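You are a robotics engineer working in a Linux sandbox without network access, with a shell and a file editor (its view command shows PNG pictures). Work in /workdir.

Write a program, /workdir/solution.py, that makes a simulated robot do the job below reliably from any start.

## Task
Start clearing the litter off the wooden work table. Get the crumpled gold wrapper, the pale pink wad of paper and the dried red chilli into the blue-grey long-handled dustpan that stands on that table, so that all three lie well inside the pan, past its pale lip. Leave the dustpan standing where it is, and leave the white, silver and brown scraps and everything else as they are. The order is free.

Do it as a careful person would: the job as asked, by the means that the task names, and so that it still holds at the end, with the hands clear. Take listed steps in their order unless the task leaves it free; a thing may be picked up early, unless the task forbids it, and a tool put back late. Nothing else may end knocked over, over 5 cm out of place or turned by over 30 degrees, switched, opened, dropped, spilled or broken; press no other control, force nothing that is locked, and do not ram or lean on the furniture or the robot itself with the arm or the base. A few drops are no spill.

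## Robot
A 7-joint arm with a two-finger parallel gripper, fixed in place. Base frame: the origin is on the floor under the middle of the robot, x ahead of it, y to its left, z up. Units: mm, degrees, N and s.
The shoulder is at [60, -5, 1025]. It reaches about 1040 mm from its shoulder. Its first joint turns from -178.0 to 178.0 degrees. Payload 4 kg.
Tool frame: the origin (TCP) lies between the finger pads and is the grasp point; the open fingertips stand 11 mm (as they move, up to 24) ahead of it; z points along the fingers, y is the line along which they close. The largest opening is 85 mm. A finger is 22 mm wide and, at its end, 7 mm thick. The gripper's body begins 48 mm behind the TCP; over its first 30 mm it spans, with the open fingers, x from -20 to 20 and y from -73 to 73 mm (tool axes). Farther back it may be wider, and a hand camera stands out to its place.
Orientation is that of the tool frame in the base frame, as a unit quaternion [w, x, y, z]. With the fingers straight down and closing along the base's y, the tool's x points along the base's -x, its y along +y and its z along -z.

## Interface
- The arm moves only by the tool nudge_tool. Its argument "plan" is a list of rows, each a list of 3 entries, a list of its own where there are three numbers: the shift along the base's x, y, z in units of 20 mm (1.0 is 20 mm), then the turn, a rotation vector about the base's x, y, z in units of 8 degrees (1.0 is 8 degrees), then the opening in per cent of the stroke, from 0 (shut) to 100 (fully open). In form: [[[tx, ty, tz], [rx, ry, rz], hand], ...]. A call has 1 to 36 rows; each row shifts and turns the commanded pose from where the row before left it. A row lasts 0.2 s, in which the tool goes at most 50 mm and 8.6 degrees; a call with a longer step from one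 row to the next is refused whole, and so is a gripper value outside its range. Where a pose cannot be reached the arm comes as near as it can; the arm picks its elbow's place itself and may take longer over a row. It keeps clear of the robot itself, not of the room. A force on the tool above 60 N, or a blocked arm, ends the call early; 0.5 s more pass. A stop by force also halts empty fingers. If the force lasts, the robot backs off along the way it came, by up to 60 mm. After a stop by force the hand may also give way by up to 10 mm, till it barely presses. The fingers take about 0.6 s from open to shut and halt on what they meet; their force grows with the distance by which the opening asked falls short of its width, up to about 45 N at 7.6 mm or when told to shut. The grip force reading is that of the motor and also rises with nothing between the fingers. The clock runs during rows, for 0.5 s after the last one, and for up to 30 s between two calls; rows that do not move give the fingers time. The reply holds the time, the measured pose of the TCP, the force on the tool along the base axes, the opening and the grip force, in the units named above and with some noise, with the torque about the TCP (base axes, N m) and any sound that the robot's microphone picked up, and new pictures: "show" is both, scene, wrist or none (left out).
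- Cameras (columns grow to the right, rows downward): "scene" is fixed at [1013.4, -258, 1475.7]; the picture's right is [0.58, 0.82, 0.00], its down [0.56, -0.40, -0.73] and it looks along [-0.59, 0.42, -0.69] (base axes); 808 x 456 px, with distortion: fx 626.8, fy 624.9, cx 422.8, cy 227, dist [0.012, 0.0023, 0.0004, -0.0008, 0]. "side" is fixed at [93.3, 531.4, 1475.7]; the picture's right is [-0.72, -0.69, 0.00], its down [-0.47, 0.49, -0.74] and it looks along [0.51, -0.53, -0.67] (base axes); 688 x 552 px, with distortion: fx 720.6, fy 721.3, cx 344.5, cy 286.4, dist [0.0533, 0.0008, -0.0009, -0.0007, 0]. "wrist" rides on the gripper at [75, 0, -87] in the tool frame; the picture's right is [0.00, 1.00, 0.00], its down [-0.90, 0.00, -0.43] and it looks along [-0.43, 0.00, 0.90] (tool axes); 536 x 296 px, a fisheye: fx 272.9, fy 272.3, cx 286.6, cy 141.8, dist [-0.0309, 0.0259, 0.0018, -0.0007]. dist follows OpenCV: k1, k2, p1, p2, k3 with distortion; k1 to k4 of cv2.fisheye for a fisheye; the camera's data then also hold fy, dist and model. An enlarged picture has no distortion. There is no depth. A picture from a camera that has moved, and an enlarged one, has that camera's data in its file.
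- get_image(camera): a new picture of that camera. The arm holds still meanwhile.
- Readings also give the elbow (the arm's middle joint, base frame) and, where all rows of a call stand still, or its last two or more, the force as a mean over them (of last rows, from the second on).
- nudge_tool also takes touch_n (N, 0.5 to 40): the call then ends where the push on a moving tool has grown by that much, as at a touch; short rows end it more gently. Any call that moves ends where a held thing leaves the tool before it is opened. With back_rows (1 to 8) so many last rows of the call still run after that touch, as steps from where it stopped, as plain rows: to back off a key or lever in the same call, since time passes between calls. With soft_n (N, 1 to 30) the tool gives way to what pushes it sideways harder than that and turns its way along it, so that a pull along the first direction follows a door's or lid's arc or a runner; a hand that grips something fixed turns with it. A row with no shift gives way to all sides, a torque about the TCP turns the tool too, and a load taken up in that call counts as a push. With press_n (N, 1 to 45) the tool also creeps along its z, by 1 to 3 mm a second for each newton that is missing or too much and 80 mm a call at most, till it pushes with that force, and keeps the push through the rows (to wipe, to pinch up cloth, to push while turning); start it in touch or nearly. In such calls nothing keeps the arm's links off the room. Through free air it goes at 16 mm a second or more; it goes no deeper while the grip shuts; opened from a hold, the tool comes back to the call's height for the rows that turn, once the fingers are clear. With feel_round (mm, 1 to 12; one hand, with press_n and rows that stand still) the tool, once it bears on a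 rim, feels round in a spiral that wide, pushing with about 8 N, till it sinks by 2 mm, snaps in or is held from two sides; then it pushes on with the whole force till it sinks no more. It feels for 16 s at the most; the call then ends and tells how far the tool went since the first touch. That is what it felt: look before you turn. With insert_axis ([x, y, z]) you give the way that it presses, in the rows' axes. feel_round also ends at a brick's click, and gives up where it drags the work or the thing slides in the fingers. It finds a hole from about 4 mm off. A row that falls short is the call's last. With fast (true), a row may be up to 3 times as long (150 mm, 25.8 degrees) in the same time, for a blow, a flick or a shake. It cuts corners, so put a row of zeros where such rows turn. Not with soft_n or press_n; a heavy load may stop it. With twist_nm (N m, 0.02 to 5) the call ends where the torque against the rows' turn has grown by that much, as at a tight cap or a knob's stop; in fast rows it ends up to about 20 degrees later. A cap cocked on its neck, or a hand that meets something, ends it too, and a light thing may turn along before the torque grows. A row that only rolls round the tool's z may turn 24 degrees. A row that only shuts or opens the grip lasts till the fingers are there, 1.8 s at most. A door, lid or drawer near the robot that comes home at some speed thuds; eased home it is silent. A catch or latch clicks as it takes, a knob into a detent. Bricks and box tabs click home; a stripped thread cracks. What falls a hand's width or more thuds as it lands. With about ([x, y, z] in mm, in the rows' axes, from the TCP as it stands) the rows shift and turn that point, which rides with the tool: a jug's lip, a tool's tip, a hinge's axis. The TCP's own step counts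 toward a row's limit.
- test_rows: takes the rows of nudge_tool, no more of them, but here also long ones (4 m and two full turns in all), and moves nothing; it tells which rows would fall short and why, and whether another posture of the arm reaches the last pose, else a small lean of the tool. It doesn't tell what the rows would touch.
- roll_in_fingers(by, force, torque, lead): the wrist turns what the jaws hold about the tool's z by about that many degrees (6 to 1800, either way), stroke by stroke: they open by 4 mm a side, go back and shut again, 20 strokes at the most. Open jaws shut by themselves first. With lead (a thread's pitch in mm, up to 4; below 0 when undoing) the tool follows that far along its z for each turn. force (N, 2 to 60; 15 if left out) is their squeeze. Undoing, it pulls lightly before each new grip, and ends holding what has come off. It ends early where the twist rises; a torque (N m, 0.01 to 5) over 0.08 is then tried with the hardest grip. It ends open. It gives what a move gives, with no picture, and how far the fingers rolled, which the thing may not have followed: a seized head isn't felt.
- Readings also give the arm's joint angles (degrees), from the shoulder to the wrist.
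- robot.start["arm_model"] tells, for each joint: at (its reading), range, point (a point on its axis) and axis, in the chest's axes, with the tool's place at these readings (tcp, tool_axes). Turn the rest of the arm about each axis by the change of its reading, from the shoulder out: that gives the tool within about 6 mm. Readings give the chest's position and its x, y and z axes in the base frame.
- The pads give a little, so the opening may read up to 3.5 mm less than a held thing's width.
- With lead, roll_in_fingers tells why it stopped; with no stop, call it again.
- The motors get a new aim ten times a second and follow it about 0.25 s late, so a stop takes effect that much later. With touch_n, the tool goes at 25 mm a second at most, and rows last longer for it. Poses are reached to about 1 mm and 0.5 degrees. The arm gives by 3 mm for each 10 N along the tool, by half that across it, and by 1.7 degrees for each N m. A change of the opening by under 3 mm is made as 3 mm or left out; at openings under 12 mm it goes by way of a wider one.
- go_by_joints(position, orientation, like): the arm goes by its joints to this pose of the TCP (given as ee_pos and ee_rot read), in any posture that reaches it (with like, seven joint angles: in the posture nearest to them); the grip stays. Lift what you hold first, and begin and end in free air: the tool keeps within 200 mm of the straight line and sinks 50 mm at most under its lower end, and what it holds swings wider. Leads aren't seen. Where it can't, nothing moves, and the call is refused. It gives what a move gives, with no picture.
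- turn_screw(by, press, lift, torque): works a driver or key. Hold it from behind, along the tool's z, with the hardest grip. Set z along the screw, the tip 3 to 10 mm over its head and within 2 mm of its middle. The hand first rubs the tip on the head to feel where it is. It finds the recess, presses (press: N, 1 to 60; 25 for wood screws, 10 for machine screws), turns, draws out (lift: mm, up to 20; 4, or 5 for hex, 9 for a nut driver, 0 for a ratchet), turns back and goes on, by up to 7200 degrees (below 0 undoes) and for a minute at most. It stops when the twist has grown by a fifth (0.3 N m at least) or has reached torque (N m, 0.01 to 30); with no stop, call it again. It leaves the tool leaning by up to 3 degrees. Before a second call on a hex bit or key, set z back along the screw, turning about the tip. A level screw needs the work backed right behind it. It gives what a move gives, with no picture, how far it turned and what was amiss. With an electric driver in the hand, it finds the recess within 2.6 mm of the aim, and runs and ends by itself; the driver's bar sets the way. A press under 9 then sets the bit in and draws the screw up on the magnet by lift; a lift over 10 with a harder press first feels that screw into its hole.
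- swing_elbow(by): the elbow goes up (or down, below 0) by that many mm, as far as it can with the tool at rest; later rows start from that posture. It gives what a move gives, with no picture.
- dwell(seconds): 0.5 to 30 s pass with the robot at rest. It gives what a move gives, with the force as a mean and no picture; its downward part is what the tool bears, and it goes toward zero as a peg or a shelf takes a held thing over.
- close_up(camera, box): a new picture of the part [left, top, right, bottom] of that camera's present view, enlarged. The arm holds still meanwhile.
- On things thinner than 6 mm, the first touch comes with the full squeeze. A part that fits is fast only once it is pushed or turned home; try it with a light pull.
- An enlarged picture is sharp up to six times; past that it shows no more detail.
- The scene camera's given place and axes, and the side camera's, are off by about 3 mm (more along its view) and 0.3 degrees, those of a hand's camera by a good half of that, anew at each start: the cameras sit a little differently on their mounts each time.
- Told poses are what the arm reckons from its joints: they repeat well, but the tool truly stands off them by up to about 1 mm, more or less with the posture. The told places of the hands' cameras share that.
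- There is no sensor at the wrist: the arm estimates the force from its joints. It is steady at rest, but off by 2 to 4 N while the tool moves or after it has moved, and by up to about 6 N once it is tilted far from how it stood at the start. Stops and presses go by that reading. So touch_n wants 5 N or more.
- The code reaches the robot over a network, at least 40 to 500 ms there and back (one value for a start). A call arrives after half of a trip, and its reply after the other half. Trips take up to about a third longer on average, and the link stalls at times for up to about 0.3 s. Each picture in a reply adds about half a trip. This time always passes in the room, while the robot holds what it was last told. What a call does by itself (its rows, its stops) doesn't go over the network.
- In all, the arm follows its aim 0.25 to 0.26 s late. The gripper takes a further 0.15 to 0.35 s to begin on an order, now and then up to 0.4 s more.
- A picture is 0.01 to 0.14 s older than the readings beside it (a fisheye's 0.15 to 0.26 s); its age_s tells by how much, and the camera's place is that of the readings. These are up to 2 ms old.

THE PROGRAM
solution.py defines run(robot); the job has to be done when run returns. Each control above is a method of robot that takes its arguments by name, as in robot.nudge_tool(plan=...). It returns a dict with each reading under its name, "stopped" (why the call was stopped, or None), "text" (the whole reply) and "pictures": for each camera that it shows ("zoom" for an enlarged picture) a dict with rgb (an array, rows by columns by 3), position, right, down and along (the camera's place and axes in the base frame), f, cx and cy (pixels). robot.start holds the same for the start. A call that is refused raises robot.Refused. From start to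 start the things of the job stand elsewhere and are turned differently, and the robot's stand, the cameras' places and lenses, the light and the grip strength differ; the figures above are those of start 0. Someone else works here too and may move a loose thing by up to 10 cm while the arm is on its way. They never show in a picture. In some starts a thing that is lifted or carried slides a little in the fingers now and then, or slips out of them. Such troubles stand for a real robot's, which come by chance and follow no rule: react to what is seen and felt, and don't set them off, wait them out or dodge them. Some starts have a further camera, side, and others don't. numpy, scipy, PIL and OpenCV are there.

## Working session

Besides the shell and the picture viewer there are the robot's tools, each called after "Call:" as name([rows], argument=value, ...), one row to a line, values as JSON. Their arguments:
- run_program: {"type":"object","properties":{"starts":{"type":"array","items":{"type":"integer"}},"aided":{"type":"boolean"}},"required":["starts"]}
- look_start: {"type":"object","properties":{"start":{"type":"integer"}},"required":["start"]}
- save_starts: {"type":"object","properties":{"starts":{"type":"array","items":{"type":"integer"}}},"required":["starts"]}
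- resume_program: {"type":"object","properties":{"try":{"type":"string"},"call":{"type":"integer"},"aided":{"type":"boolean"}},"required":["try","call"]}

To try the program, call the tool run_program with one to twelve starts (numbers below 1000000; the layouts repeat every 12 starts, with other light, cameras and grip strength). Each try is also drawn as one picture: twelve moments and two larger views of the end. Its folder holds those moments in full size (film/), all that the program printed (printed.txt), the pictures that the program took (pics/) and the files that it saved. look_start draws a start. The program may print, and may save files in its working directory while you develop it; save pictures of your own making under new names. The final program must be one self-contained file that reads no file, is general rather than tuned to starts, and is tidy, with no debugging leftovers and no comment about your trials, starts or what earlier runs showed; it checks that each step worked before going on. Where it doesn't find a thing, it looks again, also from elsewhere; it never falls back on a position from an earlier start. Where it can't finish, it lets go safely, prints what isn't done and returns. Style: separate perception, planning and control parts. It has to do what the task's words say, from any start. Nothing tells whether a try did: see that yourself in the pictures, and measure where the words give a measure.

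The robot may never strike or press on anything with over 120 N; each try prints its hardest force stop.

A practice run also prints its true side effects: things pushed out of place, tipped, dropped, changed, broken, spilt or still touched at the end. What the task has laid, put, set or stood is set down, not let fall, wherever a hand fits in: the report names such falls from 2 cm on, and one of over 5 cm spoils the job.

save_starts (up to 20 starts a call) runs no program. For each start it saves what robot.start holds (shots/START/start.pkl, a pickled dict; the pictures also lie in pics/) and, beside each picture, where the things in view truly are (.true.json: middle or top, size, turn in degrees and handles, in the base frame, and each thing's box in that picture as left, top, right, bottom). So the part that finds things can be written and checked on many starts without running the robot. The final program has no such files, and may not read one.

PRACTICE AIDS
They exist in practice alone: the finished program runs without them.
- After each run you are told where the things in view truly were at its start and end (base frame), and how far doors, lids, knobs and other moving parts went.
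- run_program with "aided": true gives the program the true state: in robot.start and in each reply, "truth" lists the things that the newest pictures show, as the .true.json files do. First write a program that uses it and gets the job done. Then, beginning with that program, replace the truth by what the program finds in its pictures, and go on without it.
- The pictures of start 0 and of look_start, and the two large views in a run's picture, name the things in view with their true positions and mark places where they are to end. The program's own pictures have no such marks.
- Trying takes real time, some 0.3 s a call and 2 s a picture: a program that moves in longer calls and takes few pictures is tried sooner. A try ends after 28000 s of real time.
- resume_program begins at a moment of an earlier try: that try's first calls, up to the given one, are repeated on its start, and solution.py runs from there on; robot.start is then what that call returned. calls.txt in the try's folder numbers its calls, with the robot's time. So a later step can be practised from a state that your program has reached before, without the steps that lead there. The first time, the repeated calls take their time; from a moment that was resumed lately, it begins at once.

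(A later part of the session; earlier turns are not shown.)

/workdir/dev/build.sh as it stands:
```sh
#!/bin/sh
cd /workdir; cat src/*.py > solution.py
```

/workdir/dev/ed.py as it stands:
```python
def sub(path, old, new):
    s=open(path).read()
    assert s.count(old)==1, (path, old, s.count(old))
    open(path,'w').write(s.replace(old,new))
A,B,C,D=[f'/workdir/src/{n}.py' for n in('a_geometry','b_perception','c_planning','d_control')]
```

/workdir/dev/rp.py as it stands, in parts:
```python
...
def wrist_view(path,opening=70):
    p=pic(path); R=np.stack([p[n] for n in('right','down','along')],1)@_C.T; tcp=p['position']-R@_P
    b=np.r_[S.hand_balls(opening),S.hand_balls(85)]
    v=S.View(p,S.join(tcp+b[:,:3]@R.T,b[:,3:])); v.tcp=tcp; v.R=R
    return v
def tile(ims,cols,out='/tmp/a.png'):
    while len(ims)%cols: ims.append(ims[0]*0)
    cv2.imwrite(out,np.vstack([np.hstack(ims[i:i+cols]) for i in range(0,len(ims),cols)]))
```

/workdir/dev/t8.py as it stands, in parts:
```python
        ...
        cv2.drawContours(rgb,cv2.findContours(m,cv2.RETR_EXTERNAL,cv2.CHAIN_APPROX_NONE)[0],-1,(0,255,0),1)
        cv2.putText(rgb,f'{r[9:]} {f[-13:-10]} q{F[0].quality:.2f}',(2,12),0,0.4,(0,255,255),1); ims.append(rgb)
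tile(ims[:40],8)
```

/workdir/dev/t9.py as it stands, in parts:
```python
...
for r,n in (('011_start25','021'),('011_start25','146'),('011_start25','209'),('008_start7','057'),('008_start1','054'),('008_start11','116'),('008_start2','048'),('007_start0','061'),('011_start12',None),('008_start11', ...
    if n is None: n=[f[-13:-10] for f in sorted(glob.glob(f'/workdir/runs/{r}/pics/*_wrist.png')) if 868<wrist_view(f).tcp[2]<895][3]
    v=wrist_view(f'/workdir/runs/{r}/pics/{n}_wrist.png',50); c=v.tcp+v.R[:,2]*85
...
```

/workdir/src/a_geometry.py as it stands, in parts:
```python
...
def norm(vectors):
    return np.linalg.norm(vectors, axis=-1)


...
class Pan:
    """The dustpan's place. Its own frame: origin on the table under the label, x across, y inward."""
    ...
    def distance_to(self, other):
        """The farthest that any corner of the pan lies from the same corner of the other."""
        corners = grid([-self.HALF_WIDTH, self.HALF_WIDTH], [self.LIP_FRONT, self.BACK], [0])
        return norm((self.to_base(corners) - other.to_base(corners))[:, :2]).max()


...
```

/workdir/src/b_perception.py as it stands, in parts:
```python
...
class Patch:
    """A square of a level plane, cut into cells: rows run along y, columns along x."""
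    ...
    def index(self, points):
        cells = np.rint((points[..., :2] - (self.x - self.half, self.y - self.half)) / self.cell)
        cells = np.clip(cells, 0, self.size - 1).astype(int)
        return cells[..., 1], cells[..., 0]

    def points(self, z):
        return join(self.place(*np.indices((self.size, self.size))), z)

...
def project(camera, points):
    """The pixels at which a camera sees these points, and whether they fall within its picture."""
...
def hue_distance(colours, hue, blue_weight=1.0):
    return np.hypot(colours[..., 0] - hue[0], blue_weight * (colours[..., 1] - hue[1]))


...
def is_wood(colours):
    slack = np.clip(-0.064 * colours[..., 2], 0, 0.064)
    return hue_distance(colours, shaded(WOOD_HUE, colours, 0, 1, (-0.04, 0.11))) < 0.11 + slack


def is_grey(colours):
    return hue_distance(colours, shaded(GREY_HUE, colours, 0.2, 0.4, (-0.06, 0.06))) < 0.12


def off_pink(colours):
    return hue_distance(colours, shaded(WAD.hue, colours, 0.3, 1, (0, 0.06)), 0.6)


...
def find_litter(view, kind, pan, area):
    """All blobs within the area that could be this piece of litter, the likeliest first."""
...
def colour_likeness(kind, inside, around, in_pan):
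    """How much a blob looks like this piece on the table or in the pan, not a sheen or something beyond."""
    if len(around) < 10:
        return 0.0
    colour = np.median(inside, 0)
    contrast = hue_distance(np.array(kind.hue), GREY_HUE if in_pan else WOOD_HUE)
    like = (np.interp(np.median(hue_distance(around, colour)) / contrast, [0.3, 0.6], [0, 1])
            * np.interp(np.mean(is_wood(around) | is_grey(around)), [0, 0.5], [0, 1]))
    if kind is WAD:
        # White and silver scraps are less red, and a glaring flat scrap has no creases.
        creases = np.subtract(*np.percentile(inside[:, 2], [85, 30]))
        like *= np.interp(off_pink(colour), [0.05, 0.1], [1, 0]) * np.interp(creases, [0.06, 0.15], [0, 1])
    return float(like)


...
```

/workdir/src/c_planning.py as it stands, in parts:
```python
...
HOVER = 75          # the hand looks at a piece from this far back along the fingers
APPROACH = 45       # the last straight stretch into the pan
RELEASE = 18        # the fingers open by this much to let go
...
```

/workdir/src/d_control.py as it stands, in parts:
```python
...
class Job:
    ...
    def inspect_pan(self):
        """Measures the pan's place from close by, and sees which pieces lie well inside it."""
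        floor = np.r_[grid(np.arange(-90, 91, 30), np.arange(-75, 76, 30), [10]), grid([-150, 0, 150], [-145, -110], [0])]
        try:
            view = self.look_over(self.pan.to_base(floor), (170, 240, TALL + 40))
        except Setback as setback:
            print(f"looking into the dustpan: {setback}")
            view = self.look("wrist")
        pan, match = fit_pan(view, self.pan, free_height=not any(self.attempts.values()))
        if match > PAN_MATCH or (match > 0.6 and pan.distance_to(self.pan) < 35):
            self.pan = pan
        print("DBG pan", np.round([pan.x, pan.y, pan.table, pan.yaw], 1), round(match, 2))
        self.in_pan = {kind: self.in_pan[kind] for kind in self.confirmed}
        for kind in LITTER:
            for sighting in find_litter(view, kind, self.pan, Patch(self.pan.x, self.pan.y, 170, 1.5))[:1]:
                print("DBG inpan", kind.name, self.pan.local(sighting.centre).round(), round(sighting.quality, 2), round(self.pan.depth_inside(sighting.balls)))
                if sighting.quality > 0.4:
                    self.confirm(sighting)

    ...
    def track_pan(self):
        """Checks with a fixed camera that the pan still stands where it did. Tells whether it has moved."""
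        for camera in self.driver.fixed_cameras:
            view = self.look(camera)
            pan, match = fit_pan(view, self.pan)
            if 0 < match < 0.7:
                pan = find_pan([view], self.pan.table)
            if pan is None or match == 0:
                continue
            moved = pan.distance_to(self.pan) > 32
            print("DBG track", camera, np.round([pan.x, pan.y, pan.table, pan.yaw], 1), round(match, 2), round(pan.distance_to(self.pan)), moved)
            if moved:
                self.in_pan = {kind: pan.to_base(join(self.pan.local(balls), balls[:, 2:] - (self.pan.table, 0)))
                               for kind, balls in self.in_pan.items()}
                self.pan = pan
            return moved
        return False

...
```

View /tmp/a.png

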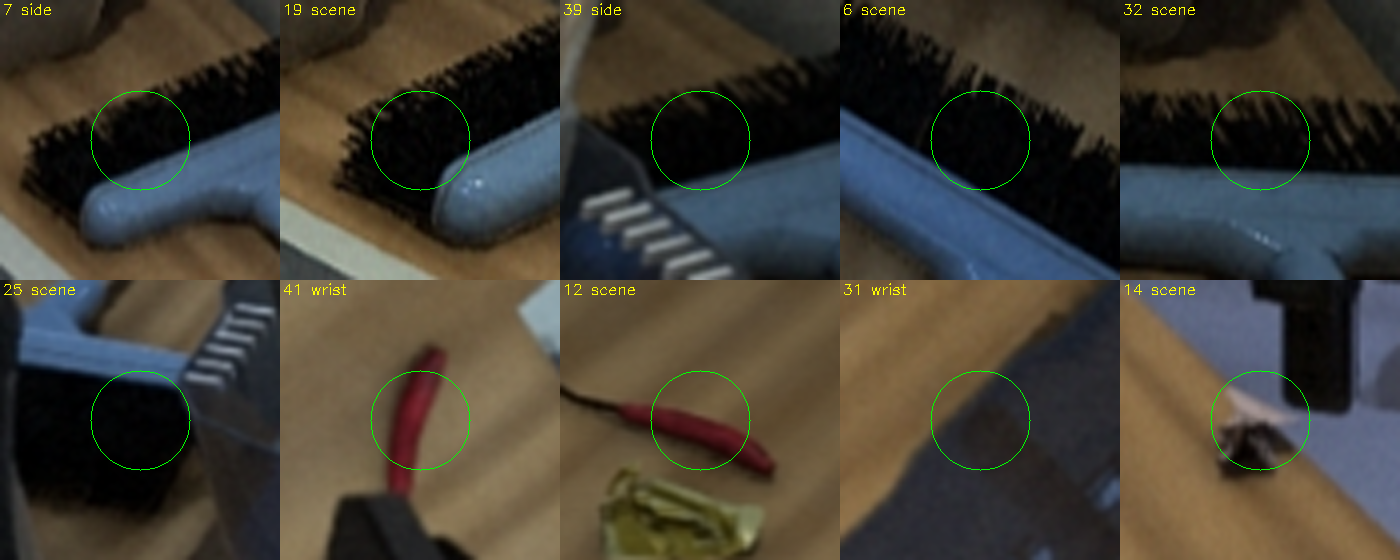

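```bash
cd /workdir; python3 - <<'E'
import sys; sys.path.insert(0,'dev')
from ed import *
sub(B,'''        # White and silver scraps are less red, and a glaring flat scrap has no creases.
        creases = np.subtract(*np.percentile(inside[:, 2], [85, 30]))
        like *= np.interp(off_pink(colour), [0.05, 0.1], [1, 0]) * np.interp(creases, [0.06, 0.15], [0, 1])
''','''        # White and silver scraps are less red, black things are darker, and a flat scrap has no creases.
        light, dark = np.percentile(inside[:, 2], [85, 30])
        like *= (np.interp(off_pink(colour), [0.05, 0.1], [1, 0]) * np.interp(light, [-1.9, -1.5], [0, 1])
                 * np.interp(light - dark, [0.06, 0.15], [0, 1]))
''')
sub(C,"APPROACH = 45 ","APPROACH = 40 ")
sub(D,"(match > 0.6 and pan.distance_to(self.pan) < 35)","(match > 0.55 and pan.distance_to(self.pan) < 35)")
sub(D,'''            if 0 < match < 0.7:
''','''            if 0 < match < 0.65:
''')
sub(D,"pan.distance_to(self.pan) > 32","pan.distance_to(self.pan) > 30")
E
sh dev/build.sh; python3 dev/t_perc.py "range(60)" | tail -4
```

```text
pink wad scene 59 q pct [46.5 89.  96.5] err [ 5.  12.6] weak [(14, 0.47)]
pink wad side 60 q pct [77.6 87.4 95.4] err [ 5.5 17.1] weak []
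pink wad wrist 24 q pct [89.6 91.9 96.9] err [4.7 8.8] weak []
FP [(8, 'scene', 'gold ', [([-251.0, -1260.0], 0.49), ([-209.0, -1542.0], 0.47), ([-206.0, -1265.0], 0.32), ([-207.0, -1365.0], 0.24)]), (12, 'scene', 'dried', [([26.0, -247.0], 0.84)]), (22, 'scene', 'gold ', [([-265.0, -839.0], 0.31), ([-255.0, -890.0], 0.26)]), (31, 'wrist', 'pink ', [([1.0, 132.0], 0.36)]), (41, 'wrist', 'dried', [([185.0, -132.0], 0.64)]), (47, 'side', 'gold ', [([-417.0, -506.0], 0.49)]), (52, 'scene', 'gold ', [([133.0, -1487.0], 0.74), ([121.0, -1422.0], 0.44), ([-13.0, -1198.0], 0.22)]), (55, 'wrist', 'pink ', [([7.0, 131.0], 0.29)])]
```

Call:
run_program(starts=[3,4,5,6])

```text
start 3: the program ran to its end; ended at 127 s after 62 calls; force stops 0; side effects: none; picture: runs/012_start3/film.png
truly, at the start (base frame, mm): paper wad middle [514.0, -474.0, 793.0], turned 136.0 degrees; blue dustpan top [680.0, -270.0, 783.0], turned -90.0 degrees; toffee wrapper middle [333.0, 62.0, 791.0], turned -9.0 degrees; dried chilli middle [389.0, -497.0, 786.0], turned 74.0 degrees; paper wad middle [610.0, 40.0, 796.0], turned -35.0 degrees; grey bin lid button middle [816.0, 5.0, 1079.0], slid to -0.0 (shut 0.0, open 4.0); foil shred middle [670.0, -80.0, 783.0], turned -113.0 degrees; grey bin lid middle [910.0, 5.0, 1086.0], turned to 0.8 degrees (shut 0.0, open 92.0); grey bin middle [893.0, -3.0, 930.0], turned -90.0 degrees
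truly, at the end (base frame, mm): paper wad middle [678.0, -238.0, 796.0], turned 105.0 degrees; blue dustpan top [680.0, -270.0, 783.0], turned -90.0 degrees; toffee wrapper middle [695.0, -289.0, 794.0], turned -43.0 degrees; dried chilli middle [627.0, -249.0, 789.0], turned 94.0 degrees; blue dustpan middle [727.0, -270.0, 1223.0], turned -90.0 degrees; foil shred middle [670.0, -80.0, 783.0], turned -113.0 degrees; seed husk middle [700.0, -480.0, 783.0], turned 28.0 degrees; bristles middle [874.0, -206.0, 810.0], turned to -0.9 degrees (shut -50.0, open 50.0); grey bin lid button middle [816.0, 5.0, 1079.0], slid to -0.0 (shut 0.0, open 4.0); bristles middle [874.0, -206.0, 790.0], turned to 0.0 degrees (shut -50.0, open 50.0); left work table drawer middle [506.0, -257.0, 662.0], slid to 0.0 (shut 0.0, open 330.0); paper wad middle [610.0, 40.0, 796.0], turned -35.0 degrees; paper scrap middle [595.0, -570.0, 781.0], its own corners [[607.0, -594.0, 780.0], [613.0, -570.0, 783.0], [600.0, -536.0, 786.0], [568.0, -580.0, 780.0]], 100% lying open; bristles middle [931.0, -206.0, 810.0], turned to -0.9 degrees (shut -50.0, open 50.0); bristles middle [931.0, -206.0, 790.0], turned to 0.0 degrees (shut -50.0, open 50.0); grey bin middle [893.0, -3.0, 930.0], turned -90.0 degrees
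truly, parts that move: grey bin lid button slides from 0 (shut) to 4 (open) mm: -0 at the start, -0 to -0 on the way, -0 at the end; grey bin lid turns from 0 (shut) to 92 (open) degrees: 0.8 at the start, 0.8 to 0.8 on the way, 0.8 at the end; left work table drawer slides from 0 (shut) to 330 (open) mm: 0 at the start, 0 to 0 on the way, 0 at the end; bristles turns from -50 (shut) to 50 (open) degrees: -0.9 at the start, -0.9 to -0.9 on the way, -0.9 at the end; bristles turns from -50 (shut) to 50 (open) degrees: 0 at the start, 0 to 0 on the way, 0 at the end; bristles turns from -50 (shut) to 50 (open) degrees: -0.9 at the start, -0.9 to -0.9 on the way, -0.9 at the end; bristles turns from -50 (shut) to 50 (open) degrees: 0 at the start, 0 to 0 on the way, 0 at the end; bristles turns from -50 (shut) to 50 (open) degrees: -0.9 at the start, -0.9 to -0.9 on the way, -0.9 at the end
t 1.3 32
DBG travel 0 [ 385. -517.  806. -102.    0.    0.] maxz 881.0
DBG felt 780.0653581590027 True [ 3.859e+02 -5.170e+02  8.018e+02 -1.019e+02 -0.000e+00 -2.000e-01]
DBG grip 13.6 [ 3.853e+02 -5.172e+02  8.047e+02 -1.019e+02 -0.000e+00 -2.000e-01]
DBG track scene [ 682.2 -268.3  780.1  269.8] 0.95 5 False
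DBG travel 0 [ 629. -269.  808.  -84.    0.    0.] maxz 852.0
DBG track scene [ 681.5 -269.   780.1  271. ] 0.83 8 False
DBG drop [  0. -48.] [ 1.1 -0.9 -0.2  0.3  0.1 -0.2] 13.6 [-17.9  56.9  17.7  60.6 -16.4  64.9 -48.3]
DBG track scene [ 681.4 -269.5  780.1  270.8] 0.82 7 False
DBG travel 0 [339.  48. 798. -99.   0.   0.] maxz 873.0
DBG look gold wrapper [334.1  53.8 792.1] -177 0.99 shift 9.6 op 85 cost 6.2 0
DBG travel 0 [331.  54. 798. -95.   0.   0.] maxz 873.0
DBG look gold wrapper [334.   54.1 792.1] -177 0.99 shift 0.3 op 85 cost 7.8 0
DBG travel 0 [331.  54. 798. -95.   0.   0.] maxz 874.0
DBG felt 780.2631741980082 True [ 3.307e+02  5.490e+01  7.909e+02 -9.450e+01 -2.000e-01  0.000e+00]
DBG grip 59.2 [ 3.315e+02  5.500e+01  8.014e+02 -9.450e+01 -7.000e-01  3.000e-01]
DBG track scene [ 682.1 -268.6  780.3  269.8] 0.94 5 False
DBG travel 0 [ 689. -293.  805. -129.   -5.    0.] maxz 845.0
DBG track scene [ 681.5 -270.2  780.3  271. ] 0.85 8 False
DBG drop [24. 12.] [ 0.1 -0.3  5.1 -0.1 -0.4  0.2] 56.0 [-16.8  62.8  26.6  48.7 -28.   68.3 -90. ]
DBG track scene [ 681.6 -269.3  780.3  270.8] 0.83 7 False
DBG travel 0 [ 514. -474.  804.  -59.    0.    0.] maxz 879.0
DBG look pink wad [ 513.7 -472.   793.3] 127 0.96 shift 1.9 op 54 cost 2.7 7
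DBG travel 0 [ 514. -472.  804.  -53.    0.    0.] maxz 879.0
DBG look pink wad [ 513.4 -471.5  793.3] 128 0.97 shift 0.6 op 58 cost 2.8 12
DBG travel 0 [ 513. -472.  804.  -62.    0.    0.] maxz 879.0
DBG felt 780.5861538461538 True [ 512.1 -472.2  797.8  -62.3   -0.     0. ]
DBG grip 22.1 [ 5.122e+02 -4.719e+02  8.046e+02 -6.230e+01 -1.000e-01  1.000e-01]
DBG track scene [ 680.8 -268.9  780.6  269.8] 0.87 4 False
DBG travel 0 [ 677. -233.  809.  -69.   -5.    0.] maxz 857.0
DBG track scene [ 681.7 -269.5  780.6  270. ] 0.9 5 False
DBG drop [-36.   0.] [-0.3 -0.2 -0.1  0.1 -0.3  0.1] 22.1 [-15.4  56.8  14.7  60.4 -16.5  59.7 -37.6]
DBG travel 0 [ 601. -269. 1021.  -71.   -9.   16.] maxz 1021.0
DBG pan [ 681.7 -271.1  780.6  270.6] 0.74
DBG inpan dried red chilli [ -4. -52.] 0.99 31
DBG inpan gold wrapper [22. 11.] 0.99 59
DBG inpan pink wad [-35.  -4.] 0.96 54
All three pieces lie well inside the dustpan.

start 4: the program ran to its end; ended at 145 s after 62 calls; force stops 0; side effects: none; picture: runs/012_start4/film.png
truly, at the start (base frame, mm): paper wad middle [694.0, -44.0, 793.0], turned 141.0 degrees; blue dustpan top [636.0, 325.0, 783.0], turned -45.0 degrees; toffee wrapper middle [232.0, 423.0, 791.0], turned 174.0 degrees; dried chilli middle [330.0, 200.0, 786.0], turned -175.0 degrees; foil shred middle [495.0, 453.0, 783.0], turned -68.0 degrees; blue dustpan middle [669.0, 358.0, 1223.0], turned -45.0 degrees; paper wad middle [368.0, 495.0, 796.0], turned 10.0 degrees; left work table drawer middle [505.0, 211.0, 662.0], slid to 0.0 (shut 0.0, open 330.0); grey bin lid button middle [538.0, 616.0, 1079.0], slid to -0.0 (shut 0.0, open 4.0)
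truly, at the end (base frame, mm): paper wad middle [607.0, 365.0, 796.0], turned 104.0 degrees; blue dustpan top [636.0, 325.0, 783.0], turned -45.0 degrees; toffee wrapper middle [631.0, 263.0, 794.0], turned 169.0 degrees; dried chilli middle [594.0, 331.0, 789.0], turned 162.0 degrees; blue dustpan middle [669.0, 358.0, 1223.0], turned -45.0 degrees; seed husk middle [799.0, 191.0, 783.0], turned 73.0 degrees; foil shred middle [495.0, 453.0, 783.0], turned -68.0 degrees; bristles middle [729.0, 507.0, 810.0], turned to -0.9 degrees (shut -50.0, open 50.0); paper scrap middle [788.0, 53.0, 781.0], its own corners [[814.0, 44.0, 780.0], [802.0, 66.0, 783.0], [768.0, 80.0, 786.0], [776.0, 26.0, 780.0]], 100% lying open; bristles middle [729.0, 508.0, 790.0], turned to 0.0 degrees (shut -50.0, open 50.0); grey bin lid button middle [538.0, 616.0, 1079.0], slid to -0.0 (shut 0.0, open 4.0); left work table drawer middle [505.0, 211.0, 662.0], slid to 0.0 (shut 0.0, open 330.0); paper wad middle [933.0, 269.0, 797.0], turned 135.0 degrees; bristles middle [769.0, 548.0, 810.0], turned to -0.9 degrees (shut -50.0, open 50.0); bristles middle [769.0, 548.0, 790.0], turned to 0.0 degrees (shut -50.0, open 50.0); paper wad middle [368.0, 495.0, 796.0], turned 10.0 degrees
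truly, parts that move: left work table drawer slides from 0 (shut) to 330 (open) mm: 0 at the start, 0 to 0 on the way, 0 at the end; grey bin lid button slides from 0 (shut) to 4 (open) mm: -0 at the start, -0 to -0 on the way, -0 at the end; bristles turns from -50 (shut) to 50 (open) degrees: -0.9 at the start, -0.9 to -0.9 on the way, -0.9 at the end; bristles turns from -50 (shut) to 50 (open) degrees: 0 at the start, 0 to 0 on the way, 0 at the end; bristles turns from -50 (shut) to 50 (open) degrees: -0.9 at the start, -0.9 to -0.9 on the way, -0.9 at the end; bristles turns from -50 (shut) to 50 (open) degrees: 0 at the start, 0 to 0 on the way, 0 at the end; bristles turns from -50 (shut) to 50 (open) degrees: -0.9 at the start, -0.9 to -0.9 on the way, -0.9 at the end; right work table drawer slides from 0 (shut) to 330 (open) mm: 0 at the start, 0 to 0 on the way, 0 at the end
 cost 2.1 1
DBG travel 0 [349. 205. 802.   9.   0.   0.] maxz 877.0
DBG look dried red chilli [349.4 204.2 784.2] -171 0.99 shift 0.3 op 43 cost 1.3 2
DBG travel 0 [349. 205. 802.   9.   0.   0.] maxz 877.0
DBG felt 780.6433333333333 True [349.3 205.6 802.9   8.9  -0.   -0. ]
DBG grip 14.1 [3.492e+02 2.063e+02 8.047e+02 8.900e+00 1.000e-01 0.000e+00]
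DBG track scene [638.6 317.  780.6 315.2] 0.92 9 False
DBG travel 0 [616. 323. 808. -16.   0.   0.] maxz 848.0
DBG track scene [641.5 313.3 780.6 315.4] 0.87 14 False
DBG drop [-12. -12.] [ 0.3  0.8 -0.1 -0.1  0.3 -0. ] 14.1 [ 35.5  58.5  13.5  56.2 -12.7  66.8 -38.8]
DBG track scene [639.5 315.8 780.6 315.7] 0.86 11 False
DBG travel 0 [233. 424. 799.  86.   0.   0.] maxz 887.0
DBG look gold wrapper [228.9 433.  792.6] -171 0.97 shift 9.0 op 85 cost 6.5 144
DBG travel 0 [233. 432. 800.  91.   0.  -5.] maxz 874.0
DBG look gold wrapper [228.8 432.4 792.6] -171 0.98 shift 0.6 op 85 cost 12.8 105
DBG travel 0 [232. 432. 800.  91.   0.  -5.] maxz 874.0
DBG felt 780.4468584337621 True [ 2.323e+02  4.318e+02  7.917e+02  9.170e+01  1.000e-01 -4.400e+00]
DBG grip 59.9 [ 2.322e+02  4.309e+02  8.004e+02  9.170e+01 -2.000e-01 -4.500e+00]
DBG track side [635.1 323.2 780.4 315.2] 0.91 3 False
DBG travel 0 [633. 273. 804.  89.   0.   0.] maxz 859.0
DBG track scene [638.2 318.2 780.4 314.4] 0.73 10 False
DBG drop [ 36. -36.] [ 0.4  0.5 -0.5 -0.1 -0.2  0.1] 59.6 [ 19.6  58.  -14.   59.2  13.4  64.   56.4]
DBG track scene [637.9 318.  780.4 314.5] 0.73 10 False
DBG travel 0 [693. -47. 804. -39.   0.   0.] maxz 879.0
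DBG look pink wad [694.2 -42.  793.4] 129 0.44 shift 4.9 op 55 cost 3.1 47
DBG travel 0 [695. -40. 804. -31.   0.   0.] maxz 879.0
DBG look pink wad [694.2 -41.6 793.4] 128 0.35 shift 0.4 op 60 cost 3.7 38
DBG travel 0 [693. -42. 804. -52.   0.   0.] maxz 879.0
DBG felt 780.7169230769231 True [693.2 -41.9 797.8 -52.6  -0.    0. ]
DBG grip 21.5 [693.2 -41.8 806.  -52.6  -0.    0. ]
DBG track scene [638.  318.1 780.7 314.9] 0.91 9 False
DBG travel 0 [607. 366. 810. -76.  -5.  -5.] maxz 864.0
DBG track scene [638.4 317.6 780.7 315. ] 0.89 9 False
DBG drop [-48.  12.] [-0.1 -0.8 -0.6 -0.1  0.5 -0.1] 21.5 [ 41.6  55.8  19.6  63.8 -21.8  57.1 -95.7]
DBG travel 0 [ 621.  252. 1021.  -21.    0.    0.] maxz 1021.0
DBG pan [641.  325.8 780.7 314. ] 0.75
DBG inpan dried red chilli [-16. -17.] 0.91 31
DBG inpan gold wrapper [ 36. -42.] 0.95 27
DBG inpan pink wad [-52.   7.] 0.98 35
All three pieces lie well inside the dustpan.

start 5: the program ran to its end; ended at 149 s after 65 calls; force stops 0; side effects: none; picture: runs/012_start5/film.png
truly, at the start (base frame, mm): paper wad middle [541.0, 101.0, 793.0], turned -15.0 degrees; blue dustpan top [601.0, 361.0, 783.0], turned -45.0 degrees; toffee wrapper middle [338.0, 123.0, 791.0], turned 104.0 degrees; dried chilli middle [669.0, 137.0, 786.0], turned -5.0 degrees; blue dustpan middle [634.0, 394.0, 1223.0], turned -45.0 degrees; paper scrap middle [753.0, 88.0, 781.0], its own corners [[778.0, 79.0, 780.0], [766.0, 101.0, 783.0], [733.0, 116.0, 786.0], [741.0, 61.0, 780.0]], 100% lying open; seed husk middle [764.0, 226.0, 783.0], turned 73.0 degrees
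truly, at the end (base frame, mm): paper wad middle [548.0, 395.0, 796.0], turned -28.0 degrees; blue dustpan top [601.0, 361.0, 783.0], turned -45.0 degrees; toffee wrapper middle [595.0, 309.0, 794.0], turned 161.0 degrees; dried chilli middle [622.0, 344.0, 789.0], turned 1.0 degrees; blue dustpan middle [634.0, 394.0, 1223.0], turned -45.0 degrees; foil shred middle [460.0, 488.0, 783.0], turned -68.0 degrees; seed husk middle [764.0, 226.0, 783.0], turned 73.0 degrees; bristles middle [693.0, 543.0, 810.0], turned to -0.9 degrees (shut -50.0, open 50.0); grey bin lid button middle [503.0, 651.0, 1079.0], slid to -0.0 (shut 0.0, open 4.0); bristles middle [693.0, 543.0, 790.0], turned to 0.0 degrees (shut -50.0, open 50.0); paper scrap middle [753.0, 88.0, 781.0], its own corners [[778.0, 79.0, 780.0], [766.0, 101.0, 783.0], [733.0, 116.0, 786.0], [741.0, 61.0, 780.0]], 100% lying open; paper wad middle [332.0, 530.0, 796.0], turned 10.0 degrees; bristles middle [734.0, 583.0, 810.0], turned to -0.9 degrees (shut -50.0, open 50.0); bristles middle [734.0, 583.0, 790.0], turned to 0.0 degrees (shut -50.0, open 50.0); grey bin middle [563.0, 700.0, 930.0], turned -45.0 degrees; paper wad middle [898.0, 304.0, 797.0], turned 135.0 degrees
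truly, parts that move: grey bin lid button slides from 0 (shut) to 4 (open) mm: -0 at the start, -0 to -0 on the way, -0 at the end; bristles turns from -50 (shut) to 50 (open) degrees: -0.9 at the start, -0.9 to -0.9 on the way, -0.9 at the end; bristles turns from -50 (shut) to 50 (open) degrees: 0 at the start, 0 to 0 on the way, 0 at the end; bristles turns from -50 (shut) to 50 (open) degrees: -0.9 at the start, -0.9 to -0.9 on the way, -0.9 at the end; bristles turns from -50 (shut) to 50 (open) degrees: 0 at the start, 0 to 0 on the way, 0 at the end; bristles turns from -50 (shut) to 50 (open) degrees: -0.9 at the start, -0.9 to -0.9 on the way, -0.9 at the end; bristles turns from -50 (shut) to 50 (open) degrees: 0 at the start, 0 to 0 on the way, 0 at the end
-2.] maxz 880.0
DBG look dried red chilli [647.8 138.9 785.9] 179 0.99 shift 1.1 op 43 cost 2.4 47
DBG travel 0 [648. 136. 805.  -1.  -0.  -5.] maxz 880.0
DBG felt 780.0935128485921 True [ 6.479e+02  1.355e+02  8.041e+02 -8.000e-01 -5.000e-01 -4.900e+00]
DBG grip 13.9 [ 6.480e+02  1.355e+02  8.055e+02 -8.000e-01 -6.000e-01 -4.900e+00]
DBG track side [603.8 356.9 780.1 314.4] 0.84 5 False
DBG travel 0 [601. 342. 809.   4.   0.  -5.] maxz 849.0
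DBG track scene [593.7 357.8 780.1 314.9] 0.76 7 False
DBG drop [ 12. -12.] [ 0.  -0.6 -0.2  0.2  0.2 -0.2] 13.9 [ 26.1  56.1  -8.9  61.7   3.4  60.  -28.8]
DBG track scene [594.2 357.4 780.1 314.7] 0.77 7 False
DBG travel 0 [340. 120. 798.  26.   0.   0.] maxz 873.0
DBG look gold wrapper [343.6 122.  792.1] 124 0.75 shift 4.9 op 85 cost 6.1 46
DBG travel 0 [344. 121. 798.  26.   0.   0.] maxz 874.0
DBG look gold wrapper [343.9 121.7 792.1] 120 0.72 shift 0.4 op 85 cost 8.5 56
DBG travel 0 [345. 119. 798.  22.   0.   0.] maxz 873.0
DBG felt 780.2254684745317 True [ 3.446e+02  1.192e+02  7.908e+02  2.240e+01 -2.000e-01 -0.000e+00]
DBG grip 60.7 [ 3.444e+02  1.192e+02  7.995e+02  2.240e+01 -2.000e-01 -0.000e+00]
DBG track scene [593.8 357.7 780.2 314.9] 0.93 8 False
DBG travel 0 [600. 309. 803.  94.   0.   0.] maxz 843.0
DBG track side [604.3 355.7 780.2 314. ] 0.75 7 False
DBG drop [ 36. -36.] [-0.6  0.5 -0.  -0.2 -0.   0.2] 59.3 [ 18.1  58.6 -27.   62.6  25.5  64.3  48.7]
DBG track side [604.2 355.5 780.2 314. ] 0.74 7 False
DBG travel 0 [539.  98. 804. -20.   0.   0.] maxz 879.0
DBG look pink wad [540.9  98.8 793.2] 162 0.98 shift 3.2 op 59 cost 3.4 21
DBG travel 0 [541. 100. 804. -18.   0.   0.] maxz 879.0
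DBG look pink wad [540.9  98.9 793.2] 162 0.98 shift 0.1 op 59 cost 2.9 23
DBG travel 0 [541.  99. 804. -18.   0.   0.] maxz 879.0
DBG felt 780.5600000000001 True [541.4  99.7 799.2 -17.4  -0.    0. ]
DBG grip 22.8 [ 5.410e+02  9.990e+01  8.049e+02 -1.740e+01  0.000e+00  1.000e-01]
DBG track scene [593.7 358.  780.6 314.8] 0.94 7 False
DBG travel 0 [550. 394. 808. -26.   0.   0.] maxz 848.0
DBG track scene [594.1 357.9 780.6 315.2] 0.91 8 False
DBG drop [-60. -12.] [ 0.3 -0.8 -0.3  0.   0.2  0.2] 22.8 [ 40.   56.    3.   60.9  -2.6  63.3 -63.4]
DBG travel 0 [ 529.  288. 1021.  -13.  -18.    0.] maxz 1021.0
DBG pan [599.9 359.3 780.6 316.3] 0.64
DBG inpan dried red chilli [ 11. -11.] 1.0 29
DBG inpan gold wrapper [ 27. -39.] 1.0 32
DBG inpan pink wad [-59. -14.] 1.0 31
All three pieces lie well inside the dustpan.

start 6: the program ran to its end; ended at 156 s after 63 calls; force stops 0; side effects: none; picture: runs/012_start6/film.png
truly, at the start (base frame, mm): paper wad middle [665.0, -139.0, 793.0], turned -106.0 degrees; blue dustpan top [636.0, 325.0, 783.0], turned -45.0 degrees; toffee wrapper middle [234.0, 230.0, 791.0], turned -168.0 degrees; dried chilli middle [326.0, 120.0, 786.0], turned -24.0 degrees; paper wad middle [368.0, 495.0, 796.0], turned 10.0 degrees; foil shred middle [495.0, 453.0, 783.0], turned -68.0 degrees; grey bin lid button middle [538.0, 616.0, 1079.0], slid to -0.0 (shut 0.0, open 4.0); blue dustpan middle [669.0, 358.0, 1223.0], turned -45.0 degrees; grey bin lid middle [605.0, 683.0, 1086.0], turned to 0.8 degrees (shut 0.0, open 92.0); grey bin middle [598.0, 664.0, 930.0], turned -45.0 degrees
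truly, at the end (base frame, mm): paper wad middle [615.0, 370.0, 796.0], turned -114.0 degrees; blue dustpan top [636.0, 325.0, 783.0], turned -45.0 degrees; toffee wrapper middle [635.0, 267.0, 794.0], turned 175.0 degrees; dried chilli middle [648.0, 311.0, 789.0], turned -19.0 degrees; blue dustpan middle [669.0, 358.0, 1223.0], turned -45.0 degrees; foil shred middle [495.0, 453.0, 783.0], turned -68.0 degrees; grey bin lid button middle [538.0, 616.0, 1079.0], slid to -0.0 (shut 0.0, open 4.0); bristles middle [729.0, 507.0, 810.0], turned to -0.9 degrees (shut -50.0, open 50.0); bristles middle [729.0, 508.0, 790.0], turned to 0.0 degrees (shut -50.0, open 50.0); paper wad middle [368.0, 495.0, 796.0], turned 10.0 degrees; seed husk middle [799.0, 191.0, 783.0], turned 73.0 degrees; grey bin middle [598.0, 664.0, 930.0], turned -45.0 degrees; bristles middle [769.0, 548.0, 810.0], turned to -0.9 degrees (shut -50.0, open 50.0); grey bin lid middle [605.0, 683.0, 1086.0], turned to 0.8 degrees (shut 0.0, open 92.0); bristles middle [769.0, 548.0, 790.0], turned to 0.0 degrees (shut -50.0, open 50.0); paper scrap middle [788.0, 53.0, 781.0], its own corners [[814.0, 44.0, 780.0], [802.0, 66.0, 783.0], [768.0, 80.0, 786.0], [776.0, 26.0, 780.0]], 100% lying open
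truly, parts that move: grey bin lid button slides from 0 (shut) to 4 (open) mm: -0 at the start, -0 to -0 on the way, -0 at the end; grey bin lid turns from 0 (shut) to 92 (open) degrees: 0.8 at the start, 0.8 to 0.8 on the way, 0.8 at the end; bristles turns from -50 (shut) to 50 (open) degrees: -0.9 at the start, -0.9 to -0.9 on the way, -0.9 at the end; bristles turns from -50 (shut) to 50 (open) degrees: 0 at the start, 0 to 0 on the way, 0 at the end; bristles turns from -50 (shut) to 50 (open) degrees: -0.9 at the start, -0.9 to -0.9 on the way, -0.9 at the end; bristles turns from -50 (shut) to 50 (open) degrees: 0 at the start, 0 to 0 on the way, 0 at the end; bristles turns from -50 (shut) to 50 (open) degrees: -0.9 at the start, -0.9 to -0.9 on the way, -0.9 at the end; bristles turns from -50 (shut) to 50 (open) degrees: 0 at the start, 0 to 0 on the way, 0 at the end
l 0 [308. 127. 804. -21.   0.   0.] maxz 880.0
DBG look dried red chilli [308.2 128.3 786.4] 159 0.99 shift 0.5 op 43 cost 2.4 2
DBG travel 0 [308. 127. 804. -21.   0.   0.] maxz 880.0
DBG felt 780.34 True [307.9 127.4 802.1 -20.8  -0.    0. ]
DBG grip 13.7 [307.7 127.3 804.8 -20.8  -0.    0. ]
DBG track scene [639.5 322.8 780.3 314.9] 0.95 5 False
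DBG travel 0 [628. 317. 808. -16.   0.   0.] maxz 848.0
DBG track scene [640.4 321.  780.3 315.9] 0.88 8 False
DBG drop [ -0. -12.] [ 0.6  0.5 -0.2 -0.  -0.1  0.2] 13.7 [ 40.   60.7  28.1  54.6 -25.6  69.8 -31.6]
DBG track scene [640.5 321.1 780.3 316.2] 0.89 8 False
DBG travel 0 [243. 229. 799. -57.   0.   0.] maxz 874.0
DBG look gold wrapper [237.7 234.5 792.3] -158 0.98 shift 7.7 op 85 cost 6.3 7
DBG travel 0 [237. 234. 799. 104.   0.   0.] maxz 874.0
DBG look gold wrapper [232.  238.1 792.3] -156 0.98 shift 6.7 op 76 cost 9.3 10
DBG travel 0 [235. 239. 799. 106.   0.   0.] maxz 874.0
DBG felt 780.407852279744 True [ 2.358e+02  2.396e+02  7.910e+02  1.065e+02 -0.000e+00  3.000e-01]
DBG grip 60.0 [2.353e+02 2.388e+02 8.016e+02 1.066e+02 2.000e-01 3.000e-01]
DBG track scene [639.7 322.5 780.4 315. ] 0.95 5 False
DBG travel 0 [636. 274. 805.  89.   0.   0.] maxz 845.0
DBG track side [639.9 321.9 780.4 316.7] 0.69 9 False
DBG drop [ 36. -36.] [ 0.1  0.5 10.3 -0.2  0.4  0.6] 55.2 [29.6 57.4 10.  56.8 -8.9 67.1 68.6]
DBG track side [639.5 322.1 780.4 317.2] 0.69 10 False
DBG travel 0 [ 668. -143.  804.   63.    0.    0.] maxz 879.0
DBG look pink wad [ 665.7 -139.3  793.4] 69 0.59 shift 4.4 op 56 cost 2.7 15
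DBG travel 0 [ 665. -139.  804.   69.    0.    0.] maxz 879.0
DBG look pink wad [ 665.2 -139.4  793.4] 70 0.25 shift 0.6 op 56 cost 2.7 14
DBG travel 0 [ 665. -139.  804.   70.    0.    0.] maxz 880.0
DBG felt 780.7371109319091 True [ 6.648e+02 -1.395e+02  8.000e+02  6.990e+01 -0.000e+00 -2.000e-01]
DBG grip 21.6 [ 6.647e+02 -1.391e+02  8.048e+02  6.990e+01 -0.000e+00 -2.000e-01]
DBG track scene [639.5 323.  780.7 314.8] 0.95 5 False
DBG travel 0 [611. 367. 809.  74.  -5.  -5.] maxz 849.0
DBG track scene [640.2 321.9 780.7 315.3] 0.94 6 False
DBG drop [-48.  12.] [ 0.1 -0.2 -0.5 -0.1 -0.1 -0.3] 21.6 [ 37.7  55.4  11.   63.  -13.1  55.5  49.3]
DBG travel 0 [ 565.  314. 1021.   77.   -9.  -16.] maxz 1021.0
DBG pan [637.5 325.5 780.7 316.3] 0.68
DBG inpan dried red chilli [ 4. -8.] 0.8 45
DBG inpan gold wrapper [ 31. -37.] 0.98 34
DBG inpan pink wad [-48.  15.] 0.97 46
All three pieces lie well inside the dustpan.
```

View /workdir/runs/012_start6/film.png

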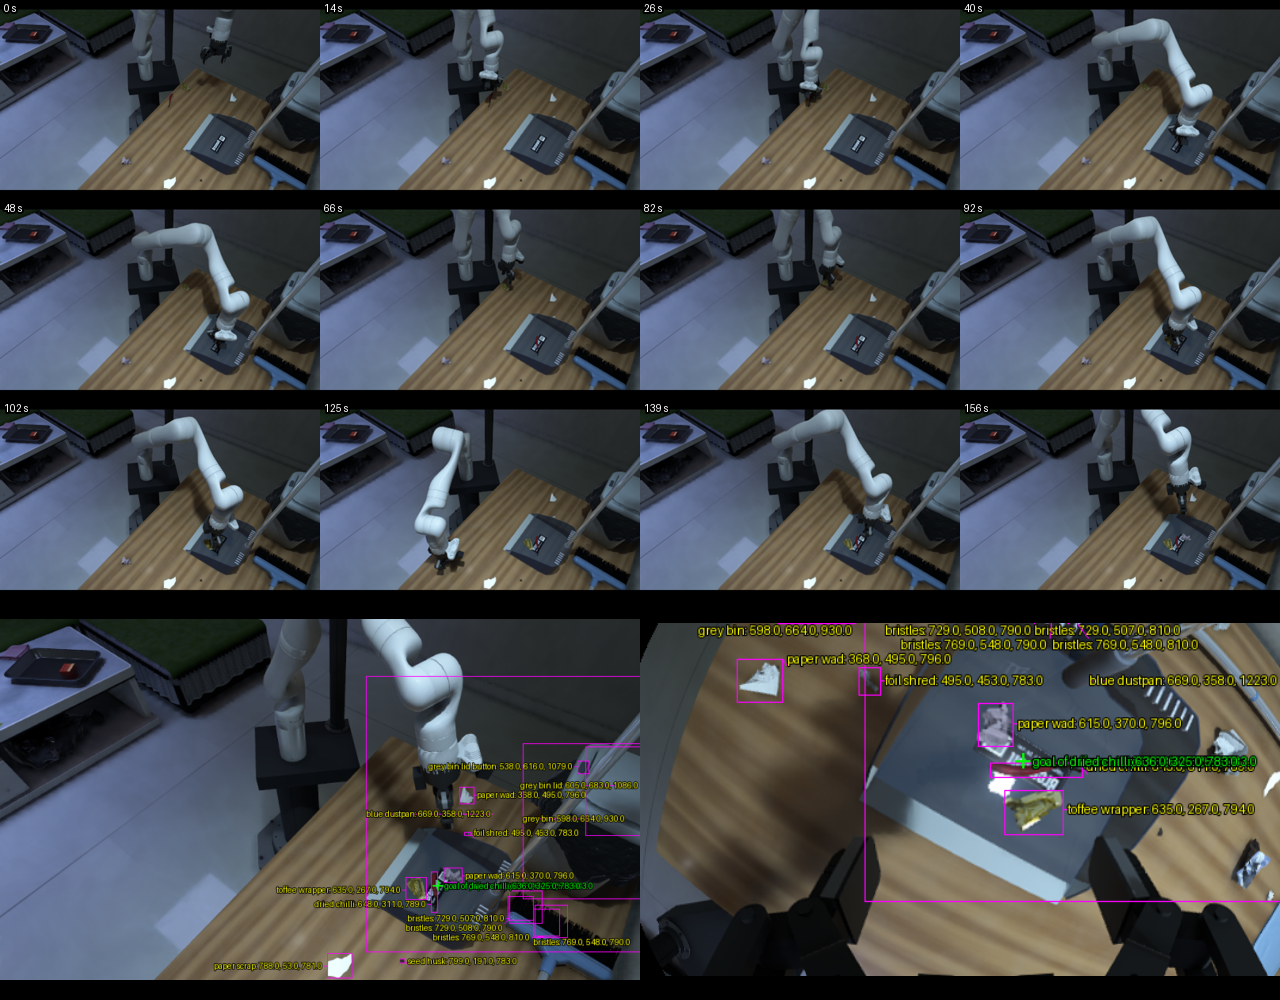

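```bash
cd /workdir; cat > dev/t14.py <<'E'
from rp import *
np.set_printoptions(precision=2,suppress=True,linewidth=200)
kind={'wad':S.WAD,'wrap':S.WRAPPER,'chilli':S.CHILLI}[sys.argv[1]]
pan=S.Pan(5000,5000,780,0); ims=[]
orig=S.colour_likeness; log=[]
def cl(kind,inside,around,in_pan):
    r=orig(kind,inside,around,in_pan)
    if len(around)>=10:
        c=np.median(inside,0); log.append((r,f"n{len(inside)} like{r:.2f} col{c} around{np.median(around,0)} contrast{np.median(S.hue_distance(around,c))/S.hue_distance(np.array(kind.hue),S.WOOD_HUE):.2f} ground{np.mean(S.is_wood(around)|S.is_grey(around)):.2f} off{S.off_pink(c):.3f} light,dark{np.percentile(inside[:,2],[85,30])}"))
    return r
S.colour_likeness=cl
for r in sys.argv[3:]:
    for f in sorted(glob.glob(f'/workdir/runs/{r}/pics/*_wrist.png')):
        v=wrist_view(f,50)
        if not 868<v.tcp[2]<895: continue
        c=v.tcp+v.R[:,2]*85; log.clear()
        F=S.find_litter(v,kind,pan,S.Patch(*c[:2],70,1.2))
        if not F or S.norm(F[0].centre[:2]-c[:2])>30 or F[0].quality>float(sys.argv[2]): continue
        print(r,f[-13:-10],f'q{F[0].quality:.2f}',max(log)[1])
        area=S.Patch(*c[:2],60,0.5); pts=area.points(780+kind.height/2); cc,rr,_=S.project(v.camera,pts)
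        rgb=cv2.remap(v.camera['rgb'],np.float32(cc),np.float32(rr),cv2.INTER_CUBIC)[...,::-1]
        rgb=np.clip((rgb/255.)**0.55*255,0,255).astype(np.uint8).copy()
        m=np.zeros(rgb.shape[:2],np.uint8); m[area.index(F[0].cells)]=1; m=cv2.morphologyEx(m,cv2.MORPH_CLOSE,np.ones((4,4)))
        cv2.drawContours(rgb,cv2.findContours(m,cv2.RETR_EXTERNAL,cv2.CHAIN_APPROX_NONE)[0],-1,(0,255,0),1)
        cv2.putText(rgb,f'{r[9:]} {f[-13:-10]} q{F[0].quality:.2f}',(2,12),0,0.4,(0,255,255),1); ims.append(rgb)
tile(ims[:18],6)
E
python3 dev/t14.py wad 0.7 012_start4 012_start6 011_start25 011_start12 008_start1 008_start2 008_start11
```

```text
012_start4 057 q0.43 n553 like0.46 col[-0.05  0.35 -0.93] around[ 0.03  0.01 -1.  ] contrast0.85 ground0.89 off0.077 light,dark[-0.75 -1.1 ]
012_start4 059 q0.35 n553 like0.38 col[-0.05  0.34 -0.94] around[ 0.04  0.02 -1.07] contrast0.81 ground0.91 off0.081 light,dark[-0.72 -1.09]
012_start6 059 q0.60 n573 like0.63 col[-0.05  0.36 -0.93] around[ 0.05  0.06 -1.  ] contrast0.81 ground0.94 off0.068 light,dark[-0.63 -1.12]
012_start6 061 q0.26 n556 like0.28 col[-0.03  0.36 -0.9 ] around[ 0.05  0.04 -1.  ] contrast0.80 ground0.96 off0.086 light,dark[-0.64 -1.04]
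011_start25 007 q0.39 n581 like0.41 col[-0.05  0.34 -1.  ] around[ 0.03  0.02 -0.97] contrast0.83 ground0.88 off0.079 light,dark[-0.73 -1.13]
011_start25 010 q0.38 n575 like0.41 col[-0.05  0.35 -0.98] around[ 0.03  0.02 -0.97] contrast0.83 ground0.87 off0.080 light,dark[-0.71 -1.08]
011_start25 021 q0.63 n546 like0.68 col[-0.06  0.37 -1.03] around[ 0.01  0.02 -0.94] contrast0.88 ground0.92 off0.066 light,dark[-0.76 -1.16]
011_start25 022 q0.66 n544 like0.71 col[-0.06  0.36 -1.03] around[ 0.    0.01 -0.95] contrast0.87 ground0.95 off0.064 light,dark[-0.77 -1.15]
011_start12 030 q0.68 n486 like0.82 col[-0.06  0.38 -0.98] around[ 0.04  0.07 -1.12] contrast0.81 ground0.92 off0.059 light,dark[-0.77 -1.26]
```

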